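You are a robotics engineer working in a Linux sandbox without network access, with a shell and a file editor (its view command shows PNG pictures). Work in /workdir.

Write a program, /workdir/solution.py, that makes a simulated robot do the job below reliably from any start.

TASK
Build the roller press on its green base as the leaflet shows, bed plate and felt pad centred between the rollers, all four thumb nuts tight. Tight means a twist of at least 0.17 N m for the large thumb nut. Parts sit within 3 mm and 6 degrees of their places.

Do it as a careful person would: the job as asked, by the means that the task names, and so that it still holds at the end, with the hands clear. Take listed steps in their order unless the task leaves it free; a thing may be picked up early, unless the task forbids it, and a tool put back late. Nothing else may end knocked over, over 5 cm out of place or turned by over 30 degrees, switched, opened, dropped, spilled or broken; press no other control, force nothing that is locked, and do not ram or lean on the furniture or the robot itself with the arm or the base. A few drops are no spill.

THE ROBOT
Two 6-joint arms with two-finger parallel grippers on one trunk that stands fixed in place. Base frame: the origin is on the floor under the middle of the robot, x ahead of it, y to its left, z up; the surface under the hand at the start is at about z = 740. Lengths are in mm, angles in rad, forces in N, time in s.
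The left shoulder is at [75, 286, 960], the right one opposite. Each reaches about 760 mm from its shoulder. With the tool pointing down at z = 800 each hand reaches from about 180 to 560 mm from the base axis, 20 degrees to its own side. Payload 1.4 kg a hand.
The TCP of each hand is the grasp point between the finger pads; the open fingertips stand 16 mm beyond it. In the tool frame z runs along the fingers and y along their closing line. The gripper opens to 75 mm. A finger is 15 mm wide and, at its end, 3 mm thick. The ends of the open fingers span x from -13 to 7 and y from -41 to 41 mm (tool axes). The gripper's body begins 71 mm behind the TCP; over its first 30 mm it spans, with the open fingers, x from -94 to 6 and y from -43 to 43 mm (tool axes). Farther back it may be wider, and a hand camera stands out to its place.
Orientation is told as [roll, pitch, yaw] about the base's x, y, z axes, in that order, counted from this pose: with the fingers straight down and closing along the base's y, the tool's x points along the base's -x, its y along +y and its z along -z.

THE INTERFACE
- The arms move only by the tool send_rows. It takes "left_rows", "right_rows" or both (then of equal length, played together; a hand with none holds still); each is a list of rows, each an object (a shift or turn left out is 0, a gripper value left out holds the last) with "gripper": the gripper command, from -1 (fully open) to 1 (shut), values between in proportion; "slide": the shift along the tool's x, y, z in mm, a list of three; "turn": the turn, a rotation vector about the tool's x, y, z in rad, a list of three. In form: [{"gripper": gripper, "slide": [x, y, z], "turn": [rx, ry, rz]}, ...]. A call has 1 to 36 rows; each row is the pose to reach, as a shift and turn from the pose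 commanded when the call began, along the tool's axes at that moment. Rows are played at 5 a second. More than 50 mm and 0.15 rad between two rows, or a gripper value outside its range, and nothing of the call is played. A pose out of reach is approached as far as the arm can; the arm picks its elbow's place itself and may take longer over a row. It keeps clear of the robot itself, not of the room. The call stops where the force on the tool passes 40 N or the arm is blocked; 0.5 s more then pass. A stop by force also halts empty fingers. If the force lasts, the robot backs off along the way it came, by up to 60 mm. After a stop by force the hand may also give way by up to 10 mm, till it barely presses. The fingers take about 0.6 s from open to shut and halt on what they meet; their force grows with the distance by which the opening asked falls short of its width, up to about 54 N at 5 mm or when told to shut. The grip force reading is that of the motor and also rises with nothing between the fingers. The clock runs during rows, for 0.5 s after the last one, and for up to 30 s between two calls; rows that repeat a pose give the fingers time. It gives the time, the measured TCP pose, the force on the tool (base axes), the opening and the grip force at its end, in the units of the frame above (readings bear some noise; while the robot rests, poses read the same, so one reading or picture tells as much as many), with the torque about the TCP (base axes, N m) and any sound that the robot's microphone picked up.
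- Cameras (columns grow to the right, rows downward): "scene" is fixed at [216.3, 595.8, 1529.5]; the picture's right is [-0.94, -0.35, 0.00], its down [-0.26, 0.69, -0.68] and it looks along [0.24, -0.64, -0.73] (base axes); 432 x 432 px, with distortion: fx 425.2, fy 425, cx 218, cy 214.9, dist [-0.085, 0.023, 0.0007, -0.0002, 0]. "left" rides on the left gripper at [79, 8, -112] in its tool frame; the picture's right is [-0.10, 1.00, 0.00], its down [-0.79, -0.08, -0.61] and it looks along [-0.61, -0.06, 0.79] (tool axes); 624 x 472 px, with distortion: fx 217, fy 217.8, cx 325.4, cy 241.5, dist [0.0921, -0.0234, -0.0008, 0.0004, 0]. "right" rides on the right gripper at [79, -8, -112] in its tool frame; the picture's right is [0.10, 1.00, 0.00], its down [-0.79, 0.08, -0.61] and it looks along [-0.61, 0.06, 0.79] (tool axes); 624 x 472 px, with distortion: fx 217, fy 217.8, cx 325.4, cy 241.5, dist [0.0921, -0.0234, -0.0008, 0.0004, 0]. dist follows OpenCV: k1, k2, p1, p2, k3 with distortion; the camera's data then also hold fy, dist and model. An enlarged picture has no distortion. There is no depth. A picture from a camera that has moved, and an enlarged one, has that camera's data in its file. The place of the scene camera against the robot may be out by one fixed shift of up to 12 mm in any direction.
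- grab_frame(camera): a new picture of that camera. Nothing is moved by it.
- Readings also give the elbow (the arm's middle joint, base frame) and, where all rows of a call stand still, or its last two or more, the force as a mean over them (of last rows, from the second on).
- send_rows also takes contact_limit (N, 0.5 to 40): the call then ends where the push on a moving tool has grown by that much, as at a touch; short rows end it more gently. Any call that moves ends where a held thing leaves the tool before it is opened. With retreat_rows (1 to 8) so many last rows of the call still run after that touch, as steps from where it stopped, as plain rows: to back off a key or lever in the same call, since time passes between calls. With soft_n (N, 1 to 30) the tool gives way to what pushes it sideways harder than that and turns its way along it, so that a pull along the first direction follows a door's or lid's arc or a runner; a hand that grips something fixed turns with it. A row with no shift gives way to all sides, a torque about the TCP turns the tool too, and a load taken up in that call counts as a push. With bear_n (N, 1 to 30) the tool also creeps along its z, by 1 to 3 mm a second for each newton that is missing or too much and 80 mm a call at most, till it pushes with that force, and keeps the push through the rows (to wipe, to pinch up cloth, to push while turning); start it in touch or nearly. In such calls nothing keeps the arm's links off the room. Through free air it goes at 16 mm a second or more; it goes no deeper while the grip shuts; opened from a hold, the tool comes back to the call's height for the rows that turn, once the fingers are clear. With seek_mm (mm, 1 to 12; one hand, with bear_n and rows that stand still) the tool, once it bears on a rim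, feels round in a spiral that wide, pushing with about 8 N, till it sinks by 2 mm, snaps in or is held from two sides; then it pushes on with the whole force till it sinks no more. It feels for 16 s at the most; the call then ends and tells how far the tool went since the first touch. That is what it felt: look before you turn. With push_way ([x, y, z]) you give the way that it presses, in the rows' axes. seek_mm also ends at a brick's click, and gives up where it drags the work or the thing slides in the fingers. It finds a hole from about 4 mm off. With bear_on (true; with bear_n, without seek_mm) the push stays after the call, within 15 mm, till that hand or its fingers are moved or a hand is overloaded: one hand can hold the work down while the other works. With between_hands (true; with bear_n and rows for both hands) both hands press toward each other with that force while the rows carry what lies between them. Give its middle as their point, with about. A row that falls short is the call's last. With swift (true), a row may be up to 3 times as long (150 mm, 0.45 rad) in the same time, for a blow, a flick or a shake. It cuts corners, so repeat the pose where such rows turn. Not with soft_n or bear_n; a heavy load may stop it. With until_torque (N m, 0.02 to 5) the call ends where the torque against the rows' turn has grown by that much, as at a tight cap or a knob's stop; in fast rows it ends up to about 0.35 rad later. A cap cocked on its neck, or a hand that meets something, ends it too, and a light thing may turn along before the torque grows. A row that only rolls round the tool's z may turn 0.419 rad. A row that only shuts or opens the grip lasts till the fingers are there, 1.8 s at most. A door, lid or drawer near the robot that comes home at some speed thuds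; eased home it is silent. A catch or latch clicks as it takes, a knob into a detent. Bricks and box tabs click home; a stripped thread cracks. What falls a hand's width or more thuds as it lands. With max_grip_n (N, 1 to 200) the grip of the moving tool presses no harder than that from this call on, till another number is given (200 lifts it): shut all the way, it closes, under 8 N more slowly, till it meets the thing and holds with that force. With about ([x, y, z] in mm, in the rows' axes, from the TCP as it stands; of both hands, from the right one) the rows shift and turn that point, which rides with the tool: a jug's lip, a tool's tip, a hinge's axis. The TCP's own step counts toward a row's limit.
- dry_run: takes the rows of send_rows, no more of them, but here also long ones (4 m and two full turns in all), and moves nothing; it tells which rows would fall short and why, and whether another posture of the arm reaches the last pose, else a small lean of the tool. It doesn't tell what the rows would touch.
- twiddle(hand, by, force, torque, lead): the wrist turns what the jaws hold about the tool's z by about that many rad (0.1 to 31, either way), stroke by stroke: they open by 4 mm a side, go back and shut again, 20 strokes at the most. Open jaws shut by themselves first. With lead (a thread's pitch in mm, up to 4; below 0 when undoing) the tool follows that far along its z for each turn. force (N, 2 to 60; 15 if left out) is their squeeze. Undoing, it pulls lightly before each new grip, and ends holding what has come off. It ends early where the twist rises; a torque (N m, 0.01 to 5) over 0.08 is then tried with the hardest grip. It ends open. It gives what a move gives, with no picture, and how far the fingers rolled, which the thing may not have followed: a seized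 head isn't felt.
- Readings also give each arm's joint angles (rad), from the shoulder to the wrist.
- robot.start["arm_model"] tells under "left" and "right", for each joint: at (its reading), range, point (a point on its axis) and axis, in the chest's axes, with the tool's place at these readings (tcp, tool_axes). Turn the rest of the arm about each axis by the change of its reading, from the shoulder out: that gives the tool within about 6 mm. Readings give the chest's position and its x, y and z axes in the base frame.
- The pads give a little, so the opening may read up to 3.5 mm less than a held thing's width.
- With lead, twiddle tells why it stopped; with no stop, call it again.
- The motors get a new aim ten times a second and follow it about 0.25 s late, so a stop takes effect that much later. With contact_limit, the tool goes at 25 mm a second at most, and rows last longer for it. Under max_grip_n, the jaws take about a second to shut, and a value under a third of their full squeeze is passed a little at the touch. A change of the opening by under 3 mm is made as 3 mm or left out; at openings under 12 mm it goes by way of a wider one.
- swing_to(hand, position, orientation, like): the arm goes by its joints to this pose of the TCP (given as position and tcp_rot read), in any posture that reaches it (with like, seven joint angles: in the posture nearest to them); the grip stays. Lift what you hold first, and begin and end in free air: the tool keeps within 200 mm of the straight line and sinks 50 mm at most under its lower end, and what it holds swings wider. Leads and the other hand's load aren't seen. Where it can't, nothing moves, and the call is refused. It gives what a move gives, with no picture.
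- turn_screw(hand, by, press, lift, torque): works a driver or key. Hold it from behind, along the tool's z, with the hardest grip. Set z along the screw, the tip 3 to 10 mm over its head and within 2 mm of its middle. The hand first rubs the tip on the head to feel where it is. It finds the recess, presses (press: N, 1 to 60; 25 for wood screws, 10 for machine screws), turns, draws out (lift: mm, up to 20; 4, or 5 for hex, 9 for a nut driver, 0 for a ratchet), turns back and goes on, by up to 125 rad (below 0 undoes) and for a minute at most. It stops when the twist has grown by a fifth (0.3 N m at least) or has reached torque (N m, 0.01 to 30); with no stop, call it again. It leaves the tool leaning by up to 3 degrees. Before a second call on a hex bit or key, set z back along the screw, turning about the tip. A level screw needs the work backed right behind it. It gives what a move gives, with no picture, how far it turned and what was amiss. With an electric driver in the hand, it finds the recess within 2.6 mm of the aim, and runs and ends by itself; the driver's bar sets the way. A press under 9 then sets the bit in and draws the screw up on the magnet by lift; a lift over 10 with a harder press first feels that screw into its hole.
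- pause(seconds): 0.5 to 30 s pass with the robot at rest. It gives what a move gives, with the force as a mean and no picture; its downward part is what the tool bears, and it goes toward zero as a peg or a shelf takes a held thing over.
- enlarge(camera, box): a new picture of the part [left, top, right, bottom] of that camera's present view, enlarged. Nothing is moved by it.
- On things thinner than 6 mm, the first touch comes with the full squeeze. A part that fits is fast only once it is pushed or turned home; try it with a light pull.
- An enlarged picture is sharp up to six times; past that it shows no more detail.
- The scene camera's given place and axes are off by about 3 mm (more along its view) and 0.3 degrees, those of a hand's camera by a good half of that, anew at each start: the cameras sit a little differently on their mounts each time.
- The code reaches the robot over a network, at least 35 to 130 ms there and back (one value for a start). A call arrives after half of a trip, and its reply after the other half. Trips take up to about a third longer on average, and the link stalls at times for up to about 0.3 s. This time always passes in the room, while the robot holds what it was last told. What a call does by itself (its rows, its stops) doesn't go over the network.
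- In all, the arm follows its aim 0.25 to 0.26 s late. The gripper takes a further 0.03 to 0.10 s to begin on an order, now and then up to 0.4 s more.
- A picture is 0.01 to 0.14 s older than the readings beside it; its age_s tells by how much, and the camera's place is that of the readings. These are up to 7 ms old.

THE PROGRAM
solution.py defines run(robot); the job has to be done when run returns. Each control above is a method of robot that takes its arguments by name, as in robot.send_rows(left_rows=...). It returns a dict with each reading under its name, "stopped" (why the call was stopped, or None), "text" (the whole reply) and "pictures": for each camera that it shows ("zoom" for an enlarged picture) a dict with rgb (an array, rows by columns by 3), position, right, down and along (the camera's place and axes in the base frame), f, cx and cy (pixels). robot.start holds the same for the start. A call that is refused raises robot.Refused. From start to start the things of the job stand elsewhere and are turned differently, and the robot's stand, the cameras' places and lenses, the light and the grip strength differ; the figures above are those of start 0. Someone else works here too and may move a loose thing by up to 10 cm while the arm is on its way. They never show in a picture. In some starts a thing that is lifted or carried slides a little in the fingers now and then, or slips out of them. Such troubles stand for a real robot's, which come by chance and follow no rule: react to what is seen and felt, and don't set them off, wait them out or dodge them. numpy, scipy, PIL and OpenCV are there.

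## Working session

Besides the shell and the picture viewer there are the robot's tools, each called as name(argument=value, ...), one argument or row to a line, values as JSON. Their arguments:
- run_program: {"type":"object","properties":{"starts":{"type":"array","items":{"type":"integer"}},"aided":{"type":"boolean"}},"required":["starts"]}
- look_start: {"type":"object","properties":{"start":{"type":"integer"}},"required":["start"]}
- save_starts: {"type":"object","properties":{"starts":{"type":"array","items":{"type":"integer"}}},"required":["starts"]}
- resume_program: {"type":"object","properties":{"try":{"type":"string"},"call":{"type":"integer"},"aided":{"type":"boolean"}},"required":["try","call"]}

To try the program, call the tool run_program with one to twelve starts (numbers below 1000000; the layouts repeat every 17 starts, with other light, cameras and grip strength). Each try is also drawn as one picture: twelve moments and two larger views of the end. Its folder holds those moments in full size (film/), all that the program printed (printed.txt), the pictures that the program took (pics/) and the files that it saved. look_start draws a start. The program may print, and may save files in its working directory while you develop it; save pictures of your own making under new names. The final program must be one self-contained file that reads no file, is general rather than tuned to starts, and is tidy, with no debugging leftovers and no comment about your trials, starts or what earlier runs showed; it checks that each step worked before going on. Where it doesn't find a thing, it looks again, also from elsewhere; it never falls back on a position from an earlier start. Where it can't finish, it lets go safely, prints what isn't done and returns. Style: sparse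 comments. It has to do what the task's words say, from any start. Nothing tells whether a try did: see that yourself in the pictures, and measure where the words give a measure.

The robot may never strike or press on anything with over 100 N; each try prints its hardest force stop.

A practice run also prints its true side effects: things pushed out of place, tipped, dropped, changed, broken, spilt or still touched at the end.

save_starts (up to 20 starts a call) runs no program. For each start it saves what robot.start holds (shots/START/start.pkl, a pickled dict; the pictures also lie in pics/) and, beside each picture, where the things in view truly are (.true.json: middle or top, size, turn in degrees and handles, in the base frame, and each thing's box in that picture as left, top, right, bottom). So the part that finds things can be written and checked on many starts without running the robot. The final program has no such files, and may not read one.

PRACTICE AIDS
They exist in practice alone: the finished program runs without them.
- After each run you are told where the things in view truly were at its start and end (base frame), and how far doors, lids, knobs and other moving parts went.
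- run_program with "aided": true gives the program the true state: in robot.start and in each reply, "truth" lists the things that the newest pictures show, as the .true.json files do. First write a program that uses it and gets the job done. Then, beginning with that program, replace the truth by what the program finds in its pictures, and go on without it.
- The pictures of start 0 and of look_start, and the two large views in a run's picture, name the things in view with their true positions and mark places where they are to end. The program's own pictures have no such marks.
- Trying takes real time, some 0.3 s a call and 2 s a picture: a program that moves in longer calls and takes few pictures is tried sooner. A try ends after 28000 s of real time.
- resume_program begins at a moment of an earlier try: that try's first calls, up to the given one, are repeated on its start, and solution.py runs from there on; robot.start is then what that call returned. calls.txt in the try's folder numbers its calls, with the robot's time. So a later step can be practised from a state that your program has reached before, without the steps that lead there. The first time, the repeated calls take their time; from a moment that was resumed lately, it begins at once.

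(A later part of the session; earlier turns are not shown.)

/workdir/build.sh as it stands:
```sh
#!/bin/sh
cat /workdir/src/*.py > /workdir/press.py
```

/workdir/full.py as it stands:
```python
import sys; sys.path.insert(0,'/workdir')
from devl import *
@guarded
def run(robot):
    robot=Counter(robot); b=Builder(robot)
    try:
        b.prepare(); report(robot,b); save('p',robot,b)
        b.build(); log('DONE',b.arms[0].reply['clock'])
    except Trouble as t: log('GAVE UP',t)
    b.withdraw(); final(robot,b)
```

```bash
cd /workdir && sed -n 1,350p src/h_builder.py
```

```text
# ---------------------------------------------------------------- the work

# How far above its seat a part meets its guides, if these are not the studs, and how finely it is set down.
ENTRY = {DRIVE: 21, PLAIN: 13, PLATE: 6, FELT: 0}
BED = np.array([(x, y, 63) for x in (-110, -95, -60, 60, 95, 110) for y in (-22, 0, 22)])
SLOP = {DRIVE: (2, .7), PLAIN: (2, .7), PLATE: (.5, 1), FELT: (.5, .5)}
# Where to aim in turn at a guide that isn't met: along the camera's line of sight and across it.
ASIDES = [(0, 0), (2, 0), (-2, 0), (0, 2.5), (0, -2.5), (4, 0), (-4, 0)]


class Builder:
    def __init__(self, robot):
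        self.robot, self.arms = robot, [Arm(robot, name) for name in ('left', 'right')]
        self.arms[0].other, self.arms[1].other = self.arms[::-1]
        self.base = Thing(BASE, shift(500, 50, BOARD) @ turn(Z, PI / 2))
        self.bench = Bench([self.base], self.base.pose, np.array([900., 900]))
        self.built, self.missing, self.last_seen = {}, [kind for kind, _ in STEPS], []
        self.turned, self.tight, self.base_lost = {}, set(), False

    # Moving

    def travel(self, arm, goal, grip=None, **options):
        for other in self.arms:
            if other is not arm and np.abs(other.q - other.parked()).max() > 0.15:
                self.drive(other, other.parked(), hold=0)
        self.drive(arm, goal, grip, **options)

    def drive(self, arm, goal, grip=None, **options):
        if slack(goal) < -0.08:
            raise Trouble(f'the {arm.name} arm does not reach there')
        if arm.unsure:
            arm.swing(arm.ease())
        arm.bias, goal = BIAS, goal.clip(LOW + 0.04, HIGH - 0.04)
        reason = arm.glide(arm.route(goal, self.bench, grip), grip=grip, **options)
        if reason:
            raise Trouble(f'the {arm.name} arm did not get there: {reason}')
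        if options.get('hold') != 0 and (np.abs(arm.aim - arm.ease()) > 2 * LAG + 0.012).any():
            note('  DESYNC', (arm.aim - arm.ease()) * 1000)
            arm.swing(arm.ease())
            arm.glide([goal])

    def look_at(self, points, distance):
        """Brings a camera over these points; gives its arm, if either can."""
        for arm in sorted(self.arms, key=lambda a: a.side * (30 - points[:, Y].mean())):
            for q in arm.vantages(points, self.bench, distance)[:1]:
                self.travel(arm, q, 75)
                return arm

    # Looking

    def find_base(self):
        shape = Covered(self.base, self.built)
        pose = spot_base(lambda points: scene_view(self.robot, points), shape)
        for x, y in itertools.product((480, 380), (50, 200, -100)):
            if pose is None:
                arm = self.look_at(np.array([[x, y, BOARD]]), 380)
                pose = arm and spot_base(arm.look, shape)
        if pose is None:
            raise Trouble('the base is nowhere to be seen')
        self.move_base(pose @ turn(Z, PI * (pose[:2, X] @ self.base.pose[:2, X] < 0)))

    def check_base(self):
        """Takes the base's place from a sight from above."""
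        arm = self.look_at(carry(self.base.pose, BASE_CORNERS), 300)
        if arm:
            self.move_base(self.sight_base(arm)[0])
        self.base_lost = False

    def move_base(self, pose):
        self.base.pose = shift(*pose[:2, 3], BOARD) @ turn(Z, heading(pose))
        for part, seat in self.built.items():
            part.pose = self.base.pose @ seat

    def calibrate(self):
        """Learns the faults of the arms from sights of the base."""
        sights = []
        for arm in self.arms:
            seen = 0
            for q in calibration_poses(arm, self.base.pose, 14):
                self.travel(arm, q, hold=3)
                view = arm.look(carry(self.base.pose, BASE_CORNERS), margin=40 if seen < 2 else 12)
                reach, roll, keep = ((0.22, 0.2, 6), (0.15, 0.2, 6), (0.15, 0.04, 3), (0.07, 0.04, 3))[min(seen, 3)]
                fit = max((Fit([view], BASE.shape, T) for T in sweep(view, BASE.shape, self.base.pose, reach * view.f, roll, keep=keep)),
                          key=lambda f: f.score, default=None)
                if fit and fit.score > 0.62:
                    sights.append(sight(arm, view, fit))
                    self.base.pose, misses = calibrate(self.arms, self.base.pose, sights)
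                    seen += 1
                note('    calib', arm.name, fit and fit.score)
                if seen == 9:
                    break
            if seen < 6:
                raise Trouble(f'the {arm.name} camera does not make out the base')
        note(' misses', misses.max(), self.base.pose[:3, 3], heading(self.base.pose))

    def lookouts(self):
        offsets = [(60, 100), (-130, 100), (-130, 320), (40, 320)]
        return [self.base.pose[:3, 3] + [x, side * y, 0] for side in (-1, 1) for x, y in offsets]

    def survey(self):
        """Finds the board and all loose parts afresh."""
        self.bench.things = [t for t in self.bench.things if t not in self.loose()]
        self.missing, self.bench.clutter = [kind for kind, _ in STEPS[len(self.built):]], 90
        views, places = {arm: [] for arm in self.arms}, self.lookouts()
        for place in places:
            arm = self.look_at(place[None], 370)
            if arm:
                views[arm].append(arm.look())
        votes = 0
        for arm, mine in views.items():
            arm.wood = wood_colour(mine, self.base.pose)
            for view in mine:
                view.wood = arm.wood
                votes += wood_votes(view, self.base.pose)
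        self.bench.board, self.bench.half = board_outline(votes)
        self.search(places[::-1])
        self.bench.clutter = 0

    def search(self, places, expected=False):
        """Looks for the missing parts: at these places, where there are hints, then all over the table."""
        bench, hints, visits = self.bench, [], []
        P = grid(BOARD, 90).reshape(-1, 3)
        rest = sorted(P[bench.inward(P) > -55], key=lambda p: norm(p - places[0]))
        rest = [(p[None], None) for p in self.lookouts()] + [(p[None], p) for p in rest]
        places = [(p[None], p if expected else None) for p in places]
        while self.missing:
            open_hints = [(rating, t) for rating, t in hints if t.kind in self.missing
                          and sum(norm(t.pose[:3, 3] - p) < 25 for p in visits) < 2
                          and min(u.gap(t.kind, t.pose, 3) for u in bench.parts()) > -4]
            if places:
                points, blind = places.pop(0)
            elif open_hints:
                thing = max(open_hints, key=lambda h: h[0])[1]
                points, blind = carry(thing.pose, thing.kind.corners), thing.pose[:3, 3]
                visits.append(blind)
            elif rest:
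                points, blind = rest.pop(0)
            else:
                return note(' NOT FOUND', [kind.name for kind in self.missing])
            note('  look', points.mean(0), blind is not None, [k.name[:7] for k in self.missing[:5]], len(self.missing))
            arm = self.look_at(points, 340 if blind is None else 290)
            if arm:
                scan(arm.look(), lambda points: arm.look(points, detail=2.2), bench, self.missing, hints, blind)

    def refit(self, arm, part):
        """Fits a part that should lie where it was last seen. Gives how far off it was."""
        kind = part.kind
        view = arm.look(carry(part.pose, kind.corners * (1 + 12 / kind.half)), detail=1.3 * kind.detail)
        view = view.coarser(1.3 * kind.detail * norm(part.pose[:3, 3] - view.eye) / view.f)
        others = blockers(view, [t for t in self.bench.parts() if t is not part])
        fit = settle(view, part, others, 10)
        rating = judge(view, kind, fit.pose, others)[0]
        show(view, kind, fit, others, 'refit')
        note('   refit', fit.score, rating, (fit.pose - part.pose)[:3, 3], to_vector(inv(part.pose) @ fit.pose)[3:])
        if max(rating, fit.score - 0.2) < LIKELY:
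            self.take_off(part)
            self.lose(part)
            raise Trouble(f'the {kind.name} is not where it was')
        before, part.pose = part.pose, grounded(view, self.bench, Thing(kind, fit.pose, part.flat))
        return norm((part.pose - before)[:3, 3])

    def inspect(self, arm, skew=0.):
        """Fits the held part where it sits in the fingers."""
        kind, T = arm.held.kind, arm.tool() @ arm.held.pose
        view = arm.look(carry(T, kind.corners * (1 + 8 / kind.half)), detail=1.5 * kind.detail)
        view = view.coarser(1.5 * kind.detail * norm(T[:3, 3] - view.eye) / view.f)
        tool = arm.tool()
        T = tool @ arm.held.pose
        fit = held_fit(view, arm.held, tool, skew)
        show(view, kind, fit, (), 'held')
        note('   held', fit.score, *np.split(to_vector(inv(T) @ fit.pose), 2), arm.width)
        if fit.score > 0.45:
            arm.held.pose = inv(tool) @ fit.pose

    def sight_base(self, arm, part=None):
        """Where the base is, as this hand sees it from here, and that view."""
        B = self.base.pose
        view = arm.look(carry(B, np.vstack([BASE_CORNERS] + [BED] * (len(self.built) > 2))))
        shape = Covered(self.base, self.built)
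        others = blockers(view, [t for t in self.bench.things if t not in (self.base, *self.built)] + [part] * bool(part))
        for poses, reach, doubt in (([B], 7, [2, 2, 1.5, .005, .005, .008]),
                                    (spun(B, np.linspace(-.2, .2, 11)), 40, [30, 30, 1.5, .005, .005, .2])):
            fit = max((Fit([view], shape, T, doubt, others, guess=B)
                       for T in search(view, shape, poses, reach, others, 2) + [B]), key=lambda f: f.score)
            show(view, BASE, fit, others, 'base')
            note('   base', fit.score, *np.split(to_vector(inv(B) @ fit.pose), 2))
            if fit.score > 0.5:
                if norm(carry(fit.pose, BASE.corners) - carry(B, BASE.corners), axis=1).max() > 8:
                    self.move_base(fit.pose)
                return fit.pose, view
        self.base_lost = True
        raise Trouble('the base is not where it was')

    # Handling

    def take_off(self, part):
        """Takes a part off the bench's list; its stand stays."""
        self.bench.things.remove(part)
        kind, p = part.kind, part.pose[:3, 3]
        if kind in PROPPED and 1 < p[Z] - BOARD - kind.half[Z] < 14:
            stand = PROPPED[kind]
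            self.bench.things.append(Thing(stand, shift(*p[:2], BOARD + stand.half[Z]) @ turn(Z, heading(part.pose))))

    def lose(self, part):
        self.missing.append(part.kind)
        self.last_seen.append(np.r_[part.pose[:2, 3], BOARD])

    def pick(self, arm, part, grasp, width, opening, twist):
        kind, skew = part.kind, twist[Z]

        def tool():
            return twisted(part.pose @ grasp, twist, pads(part.pose @ grasp))

        self.travel(arm, arm.solve(lifted(tool(), HOVER)), opening)
        self.refit(arm, part)
        T, tip = tool(), np.array([0, 0, 12.])
        above = carry(part.pose, kind.cloud[:, :3])[:, Z].max() - carry(T, hand_points(opening))[:, Z].min() + 4
        across = np.clip((opening - width) / 8, 0.4, 1.5)
        arm.glide(arm.solve(lifted(T, np.array([HOVER - 10, above]))), step=20)
        arm.align(lifted(T, above), tip, [across, 1.5, 3, .03, .03, .02], heading(T, Y))
        arm.line(T, step=12)
        arm.align(T, tip, [2, 2, 1.2, .04, .04, .04], tries=3)
        arm.grip(0, max_grip_n=kind.squeeze)
        note('   gripped', arm.width, arm.get('gripper_force'), *np.split(to_vector(inv(T) @ arm.tool()), 2))
        self.take_off(part)
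        if not -4 < arm.width - width < 3 + 25 * norm(twist):
            arm.grip(opening)
            self.lose(part)
            raise Trouble(f'the fingers missed the {kind.name}')
        held = inv(grasp)
        held[[X, Z], 3] = (inv(arm.tool()) @ T @ held)[[X, Z], 3]
        arm.held, arm.load, arm.pinch = Thing(kind, held), kind.mass, min(arm.width, width)
        arm.line(raised(arm.tool(), HOVER), step=20)
        self.inspect(arm, skew)

    def release(self, arm, part, opening, height):
        part.pose, part.flat = arm.tool() @ arm.held.pose, True
        arm.held, arm.load = None, 0.
        self.bench.things.append(part)
        arm.grip(opening)
        T = arm.tool()
        arm.glide(arm.solve(raised(T, np.linspace(0, height, 6)[1:])), step=16)

    def set_down(self, arm, part, T, opening):
        """Lowers the tool to a pose at which the held part stands on the board, and lets go."""
        arm.line(T, step=12)
        arm.align(T, arm.held.pose[:3, 3], [5, 5, 1, .03, .03, .2], tries=3)
        level = T @ arm.held.pose
        self.release(arm, part, opening, HOVER)
        part.pose = shift(*(part.pose - level)[:2, 3], self.bench.sunk(part.kind, level)) @ level

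    def put(self, arm, part, stop, choice):
        """Sets the held part down on the board."""
        twin = part.kind.twins[stop.twins[choice]]
        place = stop.pose @ twin
        self.travel(arm, arm.solve(raised(place @ inv(arm.held.pose), HOVER)))
        self.inspect(arm)
        self.set_down(arm, part, place @ inv(arm.held.pose), stop.openings[choice])
        part.pose = part.pose @ inv(twin)

    def mount(self, arm, part, stop, choice, seat):
        """Brings the held part to its seat on the base."""
        kind, seat = part.kind, seat @ part.kind.twins[stop.twins[choice]]
        top = STUD_TOP + kind.half[Z] - seat[Z, 3]
        entry, bottom = max(ENTRY.get(kind, top), stop.drop), np.r_[0, 0, -kind.half[Z]] @ seat[:3, :3]
        slop = np.array([.45, .45, 2.5, .015, .015, 0.5 if kind in (SPACER, NUT) else .01])

        def tool(height):
            return raised(B @ seat, height) @ inv(arm.held.pose)

        def height():
            return carry(inv(B) @ arm.tool() @ arm.held.pose, bottom)[Z] + kind.half[Z] - seat[Z, 3]

        def off():
            return to_vector(inv(B @ seat) @ arm.tool() @ arm.held.pose)[:2]

        def enter(aside):
            dip = jacobian(chain(arm.q + arm.faults[0]), carry(inv(arm.foot) @ arm.tool(), point))[:3, 1]
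            x, y = unit((carry(arm.tool(), point) - arm.camera()[:3, 3])[:2])
            aside = np.array([[x, -y], [y, x]]) @ aside
            over = shift(*(4 * dip[:2] / dip[Z] + aside)) @ tool(entry + 4)
            miss = arm.align(over, point, slop)
            check(self, arm, part, 'aligned')
            goal = max(entry - 9, stop.drop)
            arm.nudge(np.array([0, (goal - height()) / dip[Z], 0, 0, 0, 0]))
            note('   entered', miss, height() - entry, off())
            if goal + 3 < height() > entry - 5:
                self.wiggle(arm, shift(*aside) @ tool(height() - 7), point, kind not in (SPACER, NUT))
                note('   WIGGLED', height() - entry, off())
            while height() < goal + 6 and goal > stop.drop:
                goal = max(goal - (12 if height() > entry - 7 else 32), stop.drop)
                arm.line(tool(goal), step=14)
                if height() > goal + 6:
                    self.wiggle(arm, tool(max(goal - 2, height() - 12)), point, kind not in (SPACER, NUT))
                    arm.line(tool(goal), step=14)
                    note('   WIGGLED again', goal, height(), off())
            return height() < stop.drop + min(6, entry - stop.drop - 2)

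        B = self.base.pose
        self.travel(arm, arm.solve(tool(top + 22)))
        for aside in ASIDES:
            arm.line(tool(top + 6), step=12)
            self.inspect(arm)
            B, _ = self.sight_base(arm, Thing(kind, arm.tool() @ arm.held.pose))
            point = carry(arm.held.pose, bottom)
            if entry < top or norm(off()) > 6:
                arm.line(tool(top + 6), step=12)
                arm.align(tool(top + 6), point, 2.5 * slop, tries=2)
                arm.line(tool(entry + 4 * (entry > stop.drop)), step=12)
            if entry == stop.drop or enter(aside):
                break
        else:
            raise Trouble(f'the {kind.name} does not go to its seat')
        if kind in SLOP:
            arm.align(tool(max(stop.drop, 2)), point, np.r_[SLOP[kind], 1.5, .02, .02, .02], heading(B))
        note('   seated', height() - stop.drop, off(), ((arm.aim - arm.ease()) * 1000).round())
        self.release(arm, part, stop.openings[choice], top + 15 - stop.drop)
        part.pose = raised(self.base.pose @ seat, THREAD * (kind is NUT))
        check(self, arm, part, 'released')

    def wiggle(self, arm, T, point, twist):
        """Leads the held part round in a widening spiral about a pose that lies beyond what it rests on."""
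        t = np.linspace(0, 6 * PI, 37)[1:]
        r = np.minimum(1 + t / 4.5, 4)
        path = shift(r * np.cos(t), r * np.sin(t)) @ spun(T, 0.025 * twist * np.sin(2.4 * t), carry(T, point))
        arm.glide(arm.solve(path), step=3.2)

    def measure(self, arm, part, view, B):
        """The pose on the base of a part that sits near its seat, or None if the view doesn't tell."""
        kind, T = part.kind, B @ inv(self.base.pose) @ part.pose
        others = [(t.kind.shape, B @ inv(self.base.pose) @ t.pose, 0.3) for t in (self.base, *self.built) if t is not part]
        doubt = np.array([22, 8, .05, .001, .001, .1] if kind in SHEETS else [1.5, 1.5, 1.5, .03, .03, .03])
        starts = [T] + search(view, kind.shape, [T], 8, others, 1) + scatter(view, kind.shape, T, doubt, others, 8)
        fit = best_fit(view, kind.shape, starts, doubt, others)
        if kind is PLATE and part is list(self.built)[-1]:
            perched = [best_fit(view, kind.shape, [raised(fit.pose, 2.6) @ turn(X, a)], doubt, others) for a in (0.092, -0.092)]
            fit = max([fit] + perched, key=lambda f: support(view, kind.shape, f.pose, others)[0])
        show(view, kind, fit, others, 'verify')
        note('   measure', fit.score, support(view, kind.shape, fit.pose, others)[0], fit.count, *np.split(to_vector(inv(T) @ fit.pose), 2))
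        return inv(B) @ fit.pose if fit.score > 0.45 and fit.count > 15 else None

    def verify(self, arm, part, seat):
        """Makes sure that a part sits on the base."""
        kind, meant, place = part.kind, inv(self.base.pose) @ part.pose, None
        for attempt in range(3):
            if attempt:
                arm = self.look_at(carry(part.pose, kind.corners), 240) or arm
            B, view = self.sight_base(arm)
            place = self.measure(arm, part, view, B)
            if place is not None and norm((place - meant)[:3, 3]) < (25 if kind in SHEETS else 3):
```

```bash
cd /workdir && sed -n 351,700p src/h_builder.py
```

```text
                self.built[part] = seat
                return
        if place is None:
            self.bench.things.remove(part)
            self.lose(part)
        else:
            part.pose = self.base.pose @ place
        raise Trouble(f'the {kind.name} is not in its place')

    def centre(self):
        """Measures the plate and the felt from above and shifts them till both lie in the middle."""
        sheets = [t for t in self.built if t.kind in SHEETS]
        for attempt in range(6):
            arm = self.look_at(carry(self.base.pose, BED), 270)
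            if arm is None:
                raise Trouble('no sight of the plate')
            B, view = self.sight_base(arm)
            for part in sheets[::-1]:
                place = self.measure(arm, part, view, B)
                if place is None:
                    raise Trouble(f'the {part.kind.name} is not to be made out')
                part.pose = self.base.pose @ place
                note('  sheet', place[:3, 3], np.sin(heading(place)))
                check(self, arm, part, 'centre')
            astray = [t for t in sheets if self.astray(t, 0.15 * attempt)]
            if not astray:
                return
            self.adjust(astray[0])
        raise Trouble('the plate and the felt are not centred')

    def astray(self, sheet, grace):
        """Whether a sheet is off the middle, or the bare plate reaches over a guide post."""
        place = inv(self.base.pose) @ sheet.pose
        off, askew = (place - self.built[sheet])[:3, 3], abs(place[Y, X])
        bare = list(self.built)[-1].kind is PLATE
        return norm(off) > 1.7 + grace or askew > 0.07 or bare and abs(off[Y]) + 72 * askew > 1.25 + grace / 3

    def adjust(self, part):
        """Shifts a sheet that lies on the press to the middle, by what was measured."""
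        kind, top = part.kind, STUD_TOP + 15 - self.built[part][Z, 3]
        start = Stop(self.arms, self.bench, part, part.pose, np.linspace(0, top, 5))
        cost, moves = cheapest(start, [start], [], kind.risks)
        note(' adjust', cost, describe(moves))
        if not moves:
            raise Trouble(f'no way to shift the {kind.name}')
        arm, _, choice = moves[0][:3]
        opening, width = start.openings[choice], start.widths[choice]
        place, G = (inv(self.base.pose) @ T for T in (part.pose, start.tools[choice]))
        seat = shift(0, 0, self.built[part][Z, 3]) @ turn(Z, PI * (place[X, X] < 0))
        if kind is FELT:
            G = raised(G, place[Z, 3] - kind.half[Z] - carry(G, hand_points(width))[:, Z].min())
        self.travel(arm, arm.solve(raised(self.base.pose @ G, top)), opening)
        B, tip = self.sight_base(arm)[0], np.array([0, 0, 12.])
        arm.glide(arm.solve(raised(B @ G, np.linspace(top, 0, 6))), step=16)
        for _ in range(4):
            arm.align(B @ G, tip, [1.5, 1, .6, .03, .03, .02], heading(B), 5)
            arm.grip(0, max_grip_n=kind.squeeze)
            note('   gripped', arm.width, *np.split(to_vector(inv(B @ G) @ arm.tool()), 2))
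            if -3 < arm.width - width < 0.8:
                held = inv(G) @ place
                held[[X, Z], 3] = (inv(arm.tool()) @ B @ place)[[X, Z], 3]
                arm.load = kind.mass
                T = raised(B @ seat @ inv(held), 1.5)
                arm.line(T)
                arm.align(T, held[:3, 3], np.r_[SLOP[kind], 1, .02, .02, .02], heading(B))
                note('   moved', *np.split(to_vector(inv(B @ seat) @ arm.tool() @ held), 2))
                break
            G = raised(G, 1.7 * np.sign(arm.width - width))
            arm.grip(opening)
        arm.load, part.pose = 0., self.base.pose @ seat
        arm.grip(opening)
        arm.glide(arm.solve(raised(arm.tool(), np.linspace(0, top, 6)[1:])), step=16)

    def convey(self, parts, goals):
        """Takes one of these parts the cheapest way to one of its goals. Gives the last move, which is still to be ended."""
        kind = parts[0].kind
        for relayed in (False, True):
            cost, moves, part = min((plan(self.arms, self.bench, t, goals(t), relayed) + (t,) for t in parts), key=lambda p: p[0])
            if cost < GOOD.get(kind, 6):
                break
        note(' plan', cost, part.pose[:3, 3], describe(moves))
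        if not moves:
            self.fetch(parts[RNG.integers(len(parts))], goals)
            raise Trouble(f'the {kind.name} lay awkwardly')
        for arm, start, taking, stop, leaving in moves:
            part.pose = part.pose @ kind.twins[start.twins[taking]]
            self.pick(arm, part, *start.pinch(taking))
            if stop is moves[-1][3]:
                return arm, part, stop, leaving
            self.put(arm, part, stop, leaving)

    def fetch(self, part, goals):
        """Gets a part out of an awkward place, or a thing beside it out of the way."""
        arm = self.look_at(carry(part.pose, part.kind.corners), 120 + 100 * (1 + (part.kind in PROPPED)))
        if arm and self.refit(arm, part) > 5:
            return
        gaps = {t: t.gap(part.kind, part.pose, 3) for t in self.loose() if t.kind not in PROPPED and t is not part}
        beside = sorted((t for t in gaps if gaps[t] < 70), key=gaps.get)
        bare = Bench([t for t in self.bench.things if t not in beside], self.bench.board, self.bench.half)
        things = [part] + [t for t in beside if gaps[t] < 30]
        for _, start, choice, _, _ in plan(self.arms, bare, part, goals(part), True)[1][:1] if beside else ():
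            T = lifted(start.tools[choice], start.heights)
            things.insert(0, min(beside, key=lambda t: min(clearance(T, start.openings[choice], [t]).min(), gaps[t])))
        for thing in things:
            cost, arm, pinch = odd_grasp(self.arms, self.bench, thing)
            if cost < 14:
                note(' fetch', thing.kind.name, cost, arm.name, pinch[1:], pads(pinch[0]), np.degrees(np.arccos(-(thing.pose @ pinch[0])[Z, Z])))
                self.pick(arm, thing, *pinch)
                return self.lay_down(arm, [thing])
        self.drag(part)

    def drag(self, part):
        """Presses on a part that can't be taken and draws it nearer."""
        arm, T, way = drag_way(self.arms, self.bench, part)
        if arm:
            note(' drag', arm.name, way, T[:3, 3], np.degrees(np.arccos(-T[Z, Z])), arm.solve(T))
            self.travel(arm, arm.solve(raised(T, 25)), 30)
            T = inv(part.pose) @ T
            self.refit(arm, part)
            T = part.pose @ T
            arm.grip(0)
            arm.line(raised(T, 5), step=12)
            arm.align(raised(T, 4), FINGER[0, 0] * AXES[Z], [1.5, 1.5, 2, .05, .05, .05], tries=5)
            arm.load = -0.2 - part.kind.mass
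            arm.line(T, step=12)
            note('   pressed', (arm.tool() - T)[:3, 3], arm.get('wrist_force'))
            arm.line(shift(*way) @ T, T, step=10)
            note('   dragged', (arm.tool() - shift(*way) @ T)[:3, 3], arm.get('wrist_force'))
            arm.load = 0.
            arm.line(raised(arm.tool(), 30), step=20)
        self.take_off(part)
        part.pose = shift(*way) @ part.pose if arm else part.pose
        self.lose(part)

    def loose(self):
        return [t for t in self.bench.parts() if t is not self.base and t not in self.built]

    def deliver(self, kind, seat):
        """Takes a loose part of this kind to a seat."""
        if self.bench.clutter or all(t.kind is not kind for t in self.loose()):
            self.survey()
        loose = [t for t in self.loose() if t.kind is kind]
        if not loose:
            raise Trouble(f'no {kind.name} is to be found')
        arm, part, stop, choice = self.convey(loose, lambda t: seat_stops(self.arms, self.bench, t, self.base.pose, seat))
        self.mount(arm, part, stop, choice, seat)
        self.verify(arm, part, seat)

    def tighten(self, nut):
        """Runs a nut down stroke by stroke and pulls it tight."""
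        nut.pose = self.base.pose @ self.built[nut]
        arm, tools = strokes(self.arms, self.bench, nut)
        if arm is None:
            raise Trouble('no room to turn a nut')
        self.turned.setdefault(nut, 0.)
        if nut in self.tight:
            tools = tools[max(0, len(tools) // 2 - 4):][:9]
        at, own = len(tools) // 2, inv(self.base.pose) @ tools
        self.travel(arm, arm.solve(raised(tools[at], 35)), 40)
        tools = self.sight_base(arm)[0] @ own
        note(' strokes', arm.name, STROKE_STEP * (len(tools) - 1), round(np.degrees(np.arccos(-tools[0, Z, Z]))))
        stopped, good, trim, limit = nut in self.tight, 0, 1., self.turned[nut] + 60
        arm.line(raised(tools[at], 5), step=12)
        while good < 2:
            if self.turned[nut] > limit:
                raise Trouble('a nut does not get tight')
            way = raised(tools, 5 * max(0, 1 - self.turned[nut] / 35))
            arm.glide(arm.solve(raised(way[max(at - 1, 0)::-1], trim)), step=110, swift=True, hold=1)
            # Fingertips that rub on the bar would feign a tight nut.
            low = (way[0] - arm.tool())[Z, 3]
            trim = np.clip(trim + 0.6 * low, -4, 9)
            if abs(low) > (1.5 if stopped else 3):
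                arm.align(way[0], PADS, [3, 3, 1, .06, .06, .2], tries=4)
            arm.grip(0, max_grip_n=200 if stopped else 40)
            if abs(arm.width - 22.5) > 2.5:
                raise Trouble('the fingers missed a nut')
            if stopped:
                twist = self.pull(arm, way[0], way[4])
                stopped, good = twist > 0.2, (good + 1) * (twist > 0.33)
            else:
                arm.load = -0.25 * (self.turned[nut] < 3)
                stopped = arm.glide(arm.solve(way[1:]), step=90, swift=True, hold=1, until_torque=0.18)
                arm.load = 0.
            at = np.abs(to_vector(inv(tools) @ arm.tool())[:, 3:]).sum(1).argmin()
            note('    stroke', self.turned[nut] + STROKE_STEP * max(at, 2), low, (arm.tool() - tools[at])[:3, 3], arm.get('torque'), good)
            self.turned[nut] += STROKE_STEP * max(at, 2)
            arm.grip(40)
            if arm.unsure:
                arm.swing(arm.ease())
        arm.line(raised(arm.tool(), 40), step=16)
        check(self, arm, nut, 'tight')
        self.tight.add(nut)

    def pull(self, arm, start, end):
        """Turns a nut in small steps. Gives the highest twist, which falls again when the fingers slip over its ribs."""
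        twist = 0.
        for q in arm.solve(between(start, end, np.arange(1, 9) / 8)):
            if twist < 0.48:
                arm.glide([q])
                twist = max(twist, arm.get('torque')[Z])
                note('     pull', arm.get('torque'), arm.get('wrist_force'), (arm.aim - arm.ease()) * 1000)
        return twist

    def draw_near(self):
        """Slides the base nearer with both hands, if it stands far off."""
        goal = site(self.arms, self.bench, self.base)
        note(' site', goal is not None and (goal - self.base.pose)[:2, 3])
        if goal is None:
            return
        reserved = sweeping(self.base, goal)
        for part in in_the_way(self.bench, self.base, goal):
            self.put(*self.convey([part], lambda t: resting_stops(self.arms, self.bench, t, t.kind.rests[:1], reserved)))
        B, grips = self.base.pose, wall_grips(self.arms, self.bench, self.base, goal)
        if not grips:
            return
        for arm, G in grips.items():
            (self.drive if arm.side < 0 else self.travel)(arm, arm.solve(raised(B @ G, 80)), 28)
            T = self.sight_base(arm)[0] @ G
            arm.glide(arm.solve(raised(T, np.array([60, 40, 22]))), step=20)
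            arm.align(raised(T, 22), [0, 0, 12.], [1.5, 1.5, 3, .03, .03, .03], tries=3)
            arm.line(T, step=12)
            arm.grip(0, max_grip_n=200)
            if abs(arm.width - 9.6) > 3:
                raise Trouble('the fingers missed the wall of the base')
            grips[arm] = inv(B) @ arm.tool()

        def lead(poses, load):
            aims = {}
            for arm, G in grips.items():
                arm.load, q = load, arm.solve(poses @ G)
                aims[arm] = (q + arm.droop(q) + LAG * np.tanh((q[-1] - arm.q) / 0.005))[np.r_[:len(q), -1, -1]]
            perform(aims)
            return between(*(arm.tool() @ inv(G) for arm, G in grips.items()), 0.5)

        now = lead(raised(B, np.linspace(0, 5, 4)), 0.9)
        now = lead(raised(between(B, goal, np.linspace(0, 1, 22)), 5), 0.9)
        self.move_base(now)
        lead(raised(self.base.pose, np.zeros(2)), 0.)
        perform({arm: [arm.ease()] * 3 for arm in grips}, 28, 1)
        for arm in grips:
            arm.line(raised(arm.tool(), 80), step=20)
        self.drive(arm, arm.parked())
        self.check_base()
        note(' slid', (self.base.pose - B)[:2, 3])

    def free_hands(self):
        """Gets the hands clear and empty."""
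        for arm in self.arms:
            if arm.held and not arm.pinch:
                self.lose(Thing(arm.held.kind, arm.tool() @ arm.held.pose))
                arm.held = None
            if not arm.held:
                arm.load = 0.
                arm.grip(max(arm.width + 6, 16))
            T = arm.tool()
            rise = BOARD + STUD_TOP + 50 - carry(T, hand_points(arm.width))[:, Z].min()
            if rise > 5:
                arm.glide(arm.solve(raised(T, np.linspace(0, rise, 8)[1:])), step=20)
            arm.unsure = True
        for arm in self.arms:
            if arm.held:
                self.lay_down(arm)

    def recover(self):
        """Frees the hands after a trouble, and finds what has gone astray."""
        self.free_hands()
        if self.base_lost:
            try:
                self.check_base()
            except Trouble:
                self.find_base()
                self.check_base()
        if self.last_seen:
            places, self.last_seen = self.last_seen, []
            self.search(places, expected=True)

    def lay_down(self, arm, avoid=()):
        """Puts the held part on a free spot, on the side that is now lowest."""
        kind, now = arm.held.kind, arm.tool() @ arm.held.pose
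        ups = (np.array(kind.rests)[:, None] @ kind.twins)[..., Z, :3].reshape(-1, 3)
        up = now[:3, :3] @ ups[(ups @ now[Z, :3]).argmax()]
        now = to_pose(np.r_[0, 0, 0, np.cross(up, AXES[Z]) * np.arccos(min(up[Z], 1)) / max(norm(up[:2]), 1e-9)]) @ now
        low = min((carry(now, kind.cloud[:, :3])[:, Z] - kind.cloud[:, 3]).min(),
                  carry(now @ inv(arm.held.pose), hand_points(arm.width + 12))[:, Z].min() - 1)
        T = free_place(arm, self.bench, frame(now[:3, :3], [0, 0, BOARD + now[Z, 3] - low + 0.5]), avoid)
        self.travel(arm, arm.solve(raised(T, HOVER)))
        self.set_down(arm, Thing(kind, now), T, min(arm.width + 12, 75))

    def persist(self, step, *arguments, tries=10):
        """Does a step, and again after a trouble."""
        for attempt in range(tries):
            note('STEP', step.__name__, getattr(arguments[0], 'name', '') if arguments else '', max(a.reply['clock'] for a in self.arms))
            try:
                if attempt:
                    self.recover()
                return step(*arguments)
            except (Trouble, self.robot.Refused) as trouble:
                note(' TROUBLE', trouble)
                if attempt == tries - 1:
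                    raise Trouble(trouble) from None

    def prepare(self):
        for arm in self.arms:
            arm.swing(arm.parked())
        self.bench.clutter = 90
        for step in (self.find_base, self.calibrate, self.survey):
            self.persist(step, tries=3)

    def build(self):
        if not self.built:
            try:
                self.persist(self.draw_near, tries=4)
            except Trouble:
                self.recover()
        flip = turn(Z, PI * (self.base.pose[X, Y] < 0))
        for kind, seat in STEPS[len(self.built):]:
            self.persist(self.deliver, kind, flip @ seat)
            if kind in (PLATE, FELT, PLAIN):
                self.persist(self.centre, tries=4)
            if kind is NUT:
                self.persist(self.tighten, list(self.built)[-1], tries=4)
        for nut in list(self.built)[-4:]:
            self.persist(self.tighten, nut, tries=4)
        self.persist(self.centre, tries=4)

    def withdraw(self):
        self.free_hands()
        for arm in self.arms:
            self.drive(arm, arm.parked())

    def report(self, trouble):
        left = [kind.name for kind, _ in STEPS[len(self.built):]]
        print(f'Stopped: {trouble}. Not mounted: {", ".join(left) or "nothing"}. Nuts not tight: {4 - len(self.tight)}.')


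def run(robot):
    builder = Builder(robot)
    try:
        builder.prepare()
        builder.build()
        print('The press is built.')
    except (Trouble, robot.Refused) as trouble:
        builder.report(trouble)
    for _ in range(3):
        with suppress(Trouble, robot.Refused):
            return builder.withdraw()
```

```bash
cd /workdir && ./build.sh && cp full.py solution.py && ls runs | sed 's/.*_start//' | sort -n | uniq | tr '\n' ' '; ls shots | sort -n | tr '\n' ' '; cat devl.py; df -h . | tail -1; nproc
```

```text
0 1 2 3 4 5 6 7 8 9 10 11 12 13 14 15 16 0 1 2 3 4 5 6 7 8 9 10 11 12 13 14 15 16 import sys,time,pickle,io,os
sys.path.insert(0,'/workdir')
from press import *
import press
np.set_printoptions(precision=3,suppress=True,linewidth=200)
def log(*a):
    with open('log.txt','a') as f: print(*a,file=f)
class Counter:
    def __init__(s,r,n=0): s.r=r; s.n=n; s.start=r.start; s.Refused=r.Refused; s.truth=r.start.get('truth'); s.last=r.start
    def __getattr__(s,k):
        f=getattr(s.r,k)
        def g(**kw):
            s.n+=1; o=f(**kw); s.last=o
            if o.get('truth'): s.truth=o['truth']
            return o
        return g
KN={k.name:k for k in KINDS}
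def save(name,robot,obj):
    class P(pickle.Pickler):
        def persistent_id(s,o):
            if isinstance(o,Counter): return 'robot'
            if isinstance(o,Kind) and KN.get(o.name) is o: return o.name
            if isinstance(o,Kind) and o.name=='stand': return 'stand:'+[k.name for k in PROPPED if PROPPED[k] is o][0]
    with open(name+'.ck','wb') as f: P(f).dump((robot.n,obj))
    log('CHECKPOINT',name,'call',robot.n)
def load(path,robot):
    class U(pickle.Unpickler):
        def persistent_load(s,p): return robot if p=='robot' else PROPPED[KN[p[6:]]] if p[:6]=='stand:' else KN[p]
    n,obj=U(open(path,'rb')).load()
    for a in getattr(obj,'arms',()):
        for k,v in dict(lag=LAG,bias=BIAS,before=a.q).items():
            if not hasattr(a,k): setattr(a,k,v)
    for k,v in dict(turned={},tight=set(),base_lost=False).items():
        if hasattr(obj,'arms') and not hasattr(obj,k): setattr(obj,k,v)
    if robot is not None:
        robot.n=n; d=os.path.dirname(path); k=int(d.split('start')[-1])
        robot.start=dict(pickle.load(open(f'/workdir/shots/{k%17}/start.pkl','rb')),truth=None)
    return obj
def draw(v,items,others=(),scale=1.5):
    im=cv2.resize(v.rgb[...,::-1],None,fx=scale,fy=scale,interpolation=cv2.INTER_CUBIC)
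    for sh,T in items:
        P,uv,n,L=v.edges(sh,T,others,4)
        if len(P)==0: continue
        d,w=v.match(uv,n,1.5)
        for (x,y),dd,ww in zip((uv+.5)*scale-.5,d,w): cv2.circle(im,(int(x*16),int(y*16)),12,(0,255,0) if abs(dd)<1 and ww>.2 else (255,0,255),-1,cv2.LINE_AA,4)
    return im
def pack(v): return dict(rgb=v.rgb,f=v.f,cx=v.centre[0],cy=v.centre[1],pose=v.pose,blockers=v.blockers)
def unpack(d): return View(d,d['pose'],d['blockers'])
def tpose(t): return shift(*t['centre'])@turn(Z,np.radians(t['yaw']))
def down(p,yaw=0,pitch=0,roll=0): return shift(*p)@turn(Z,yaw)@turn(Y,-pitch)@turn(X,roll)@DOWN
def park(a): return a.solve(down([270,440*a.side,1010],0.5*a.side,0.3))
def safe(a,q,zmin=905):
    path=np.linspace(a.aim,q,12); ok=carry(a.tool(path),HAND_CORNERS)[...,Z].min(1)
    if ok.min()>min(zmin,ok[0]-1,ok[-1]-1): return [q]
    m=(a.aim+q)/2; m[1]-=.25; return [m,q]
def over(a,q,things): return a.route(q,things)
def calib(robot,n=8):
    arms=[Arm(robot,h) for h in ('left','right')]
    t=[t for t in robot.start['truth'] if 'base' in t['name']][0]; B=tpose(t)@shift(0,0,-59)
    for a in arms: a.swing(park(a))
    sights=[]; views=[]
    for a in arms:
        for k,q in enumerate(calibration_poses(a,B,n)):
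            a.glide(safe(a,q),hold=3); wide=k<2
            v=a.look(carry(B,BASE_CORNERS),margin=40 if wide else 12); t0=time.process_time()
            c=sweep(v,BASE.shape,B,(0.22 if k==0 else 0.15 if k<3 else 0.07)*v.f,.2 if wide else .04,keep=6 if wide else 3)
            f=max((Fit([v],BASE.shape,U) for U in c),key=lambda f:f.score)
            views.append((pack(v),f.pose,a.name,a.q,a.way,a.log[-1]))
            if f.score>.62: sights.append(sight(a,v,f)); B,r=calibrate(arms,B,sights)
        a.glide(safe(a,park(a)))
    log('res',r.round(1)); log(B[:3,3],heading(B))
    return arms,B,sights,views
def viewposes(a,P,things,dist=(170,240),slant=(0,.9),n=4000,seed=1,elbow=.9):
    rng=np.random.default_rng(seed)
    spot=turn(Y,rng.uniform(-.3,.3,n))@turn(X,rng.uniform(.2,.6,n))
    eye=turn(Z,rng.uniform(-PI,PI,n))@turn(Y,rng.uniform(*slant,n))@shift(0,0,rng.uniform(*dist,n))@turn(X,PI)@turn(Z,rng.uniform(-PI,PI,n))
    T=shift(*P)@eye@inv(spot)@inv(a.mount); q,c=a.solve(T),carry(T,HAND_CORNERS)
    ok=np.flatnonzero(a.allows(q,.12)&(T[:,2,2]<-.4)&(q[:,2]>elbow))
    ok=ok[clearance(T[ok],75,things)>25]
    return q[ok],unit(eye[ok,:3,3])
def truthmap(robot,B):
    t=[t for t in robot.start['truth'] if 'base' in t['name']][0]; return B@inv(tpose(t)@shift(0,0,-59))
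def truththings(truth,M): return [Thing(KN[t['name']],M@tpose(t)@shift(0,0,-59*('base' in t['name']))@turn(X,PI/2*(t['tilt']>60))) for t in truth if t['name'] in KN]
def cube(P,r): return np.array(P)+r*np.array(list(itertools.product((1,-1),repeat=3)))

def err(a,T): return to_vector(a.tool())[:3]-T[:3,3], np.degrees(to_vector(inv(T)@a.tool())[3:])
def tr(robot,name):
    robot.grab_frame(camera='scene'); return [(t['centre'],t['yaw'],t['tilt']) for t in robot.truth if name in t['name']]
def fix(arms):
    for a in arms:
        for k,v in dict(load=0.,load_at=np.zeros(3),unsure=False,held=None).items():
            if not hasattr(a,k): setattr(a,k,v)
_n=[0]
def _show(view,kind,fit,others,tag):
    os.makedirs('dbg',exist_ok=True); _n[0]+=1; im=draw(view,[(kind.shape,fit.pose)],others,1)
    cv2.putText(im,'%d %s %s %.2f'%(_n[0],tag,kind.name,fit.score),(3,16),0,.6,(0,255,255),1); cv2.imwrite('dbg/%03d.jpg'%_n[0],im)
    pickle.dump((pack(view),kind.name,fit.pose,others,tag),open('dbg/%03d.pkl'%_n[0],'wb'))
def _check(b,arm,part,tag):
    r=b.robot
    if not r.truth or tag=='turned' and np.random.rand()<.75: return
    r.grab_frame(camera=arm.name)
    B=[t for t in r.truth if 'base' in t['name']]
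    if not B: return
    B=tpose(B[0])@shift(0,0,-59)
    for t in r.truth:
        p=carry(inv(B),t['centre'])
        if t['name']==part.kind.name and norm(p[:2]/[100,70])<1: log('     TRUTH',tag,p.round(1),t['yaw']-round(np.degrees(heading(B))),t['tilt'])
press.show=_show; press.check=_check
def desc(moves):
    o=[]
    for arm,s0,i0,s1,i1 in moves:
        f=lambda s,i:'%.0f°/%.2f'%(np.degrees(np.arccos(-s.tools[i][2,2])),arm.solve(s.tools[i])[2])
        o.append('%s w%.0f %s>%s%s'%(arm.name[0],s0.widths[i0],f(s0,i0),f(s1,i1),' d%d'%s1.drop if s1.drop else ''))
    return '; '.join(o)
def retruth(robot,b,part):
    for a in b.arms:
        if a.held: a.held,a.load=None,0.
    if part not in b.bench.things: b.bench.things.append(part)
    for a in b.arms: b.park(a)
    robot.grab_frame(camera='scene'); t=[t for t in robot.truth if 'base' in t['name']][0]; M=b.base.pose@inv(tpose(t)@shift(0,0,-59))
    c=[x for x in truththings(robot.truth,M) if x.kind is part.kind]
    if 'roller' in part.kind.name: c[0].pose=c[0].pose@turn(Z,PI/2)
    part.pose=min(c,key=lambda x:norm(x.pose[:3,3]-part.pose[:3,3])).pose; log('RETRUTH',part.pose[:3,3])
def steps(robot,b,first,last):
    for k in range(first,last):
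      for attempt in range(3):
        kind,seat=STEPS[k]; log('STEP',k,kind.name,max(a.reply['clock'] for a in b.arms)); 
        loose=[t for t in b.bench.things if t.kind is kind and norm(carry(inv(b.base.pose),t.pose[:3,3])[:2]/[100,60])>1]
        c,m,part=min((plan(b.arms,b.bench,p,seat_stops(b.arms,b.bench,p,b.base.pose,seat))+(p,) for p in loose[:2]),key=lambda x:x[0]); log('%.1f'%c,desc(m))
        try:
            for arm,s0,i0,s1,i1 in m:
                b.pick(arm,part,s0,i0)
                (b.put if s1.drop is None else b.mount)(arm,part,s1,i1)
            break
        except Trouble as e:
            log('TROUBLE',e)
            if 'free way' in str(e): save('fail',robot,b); raise
            retruth(robot,b,part)
      save('s%d'%(k+1),robot,b)

def report(robot,b):
    T=robot.start.get('truth')
    if not T: return
    M=truthmap(robot,b.base.pose)
    if M[0,0]<0: M=truthmap(robot,b.base.pose@turn(Z,PI))
    for t in b.bench.things[1:]:
        c=[x for x in T if x['name']==t.kind.name and norm(carry(M,x['centre'])-t.pose[:3,3])<30]
        log(' FOUND',t.kind.name,t.pose[:3,3].round(),round(np.degrees(np.arccos(t.pose[2,2]))),t.flat,'%.2f'%t.rating,*[((t.pose[:3,3]-carry(M,x['centre'])).round(),x['tilt']) for x in c[:1]])
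def guarded(f):
    import traceback
    def run(robot):
        try: f(robot)
        except Exception: log(traceback.format_exc()[-900:])
        import resource; log('USED',round(time.process_time()),'s',resource.getrusage(0).ru_maxrss//1024,'MB')
    return run
_persist=Builder.persist
def persist(self,step,*a,**k):
    try: _persist(self,step,*a,**k)
    except Exception: save('fail',self.robot,self); raise
    save('s%d%s'%(len(self.built),{'tighten':'t','centre':'c','draw_near':'d','deliver':''}.get(step.__name__,step.__name__)),self.robot,self)
def final(robot,b):
    T={}
    for cam in ('scene','left','right'):
        robot.grab_frame(camera=cam)
        for t in robot.truth or []: T[t['name'],tuple(t['centre'])]=t
    B=[t for t in T.values() if 'base' in t['name']]
    if not B: return
    B=tpose(B[0])@shift(0,0,-59); worst=[]
    for t in T.values():
        if t['name'] in KN and 'base' not in t['name']:
            p=carry(inv(B),t['centre']); d=min((p-carry(F@s,[0,0,0.]) for k,s in STEPS if k.name==t['name'] for F in HALF_TURN),key=norm)
            worst.append((round(norm(d),1),t['name'][:9],d.round(1).tolist(),t['tilt']))
    log('FINAL',len(worst),sorted(worst)[::-1][:3])
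Builder.persist=persist
def topview(b,name='tmp/m.png',extra=()):
    im=np.full((640,1100,3),255,np.uint8); f=lambda p:(int(560-p[1]),int(800-p[0]))
    c=carry(b.bench.board,np.c_[np.array([(1,1),(1,-1),(-1,-1),(-1,1)])*b.bench.half,np.zeros(4)])
    cv2.polylines(im,[np.array([f(p) for p in c])],True,(100,160,200),2)
    for t in list(b.bench.things)+list(extra):
        P=carry(t.pose,t.kind.cloud[:,:3])
        for p,r in zip(P,t.kind.cloud[:,3]): cv2.circle(im,f(p),int(r),(0,0,0) if t.kind.name!='stand' else (0,160,0),-1)
        cv2.putText(im,t.kind.name[:6],f(t.pose[:3,3]),0,.4,(0,0,255),1)
    cv2.imwrite(name,im)

def renew(b,s):
    d=pickle.load(open('/workdir/tmp/calib044.pkl','rb'))[s]; A={a.name:a for a in b.arms}
    for a in b.arms: a.faults=FAULTS.copy()
    S=[(A[x[0]],)+x[1:] for x in d['sights']]; B=d['base']
    for n in range(1,len(S)+1): B,m=calibrate(b.arms,B,S[:n])
    M=B@inv(d['base']); b.bench.board=M@b.bench.board
    for t in b.bench.things: t.pose=M@t.pose
    return b
/dev/vda        252G  6.5G   75G   8% /
2
```

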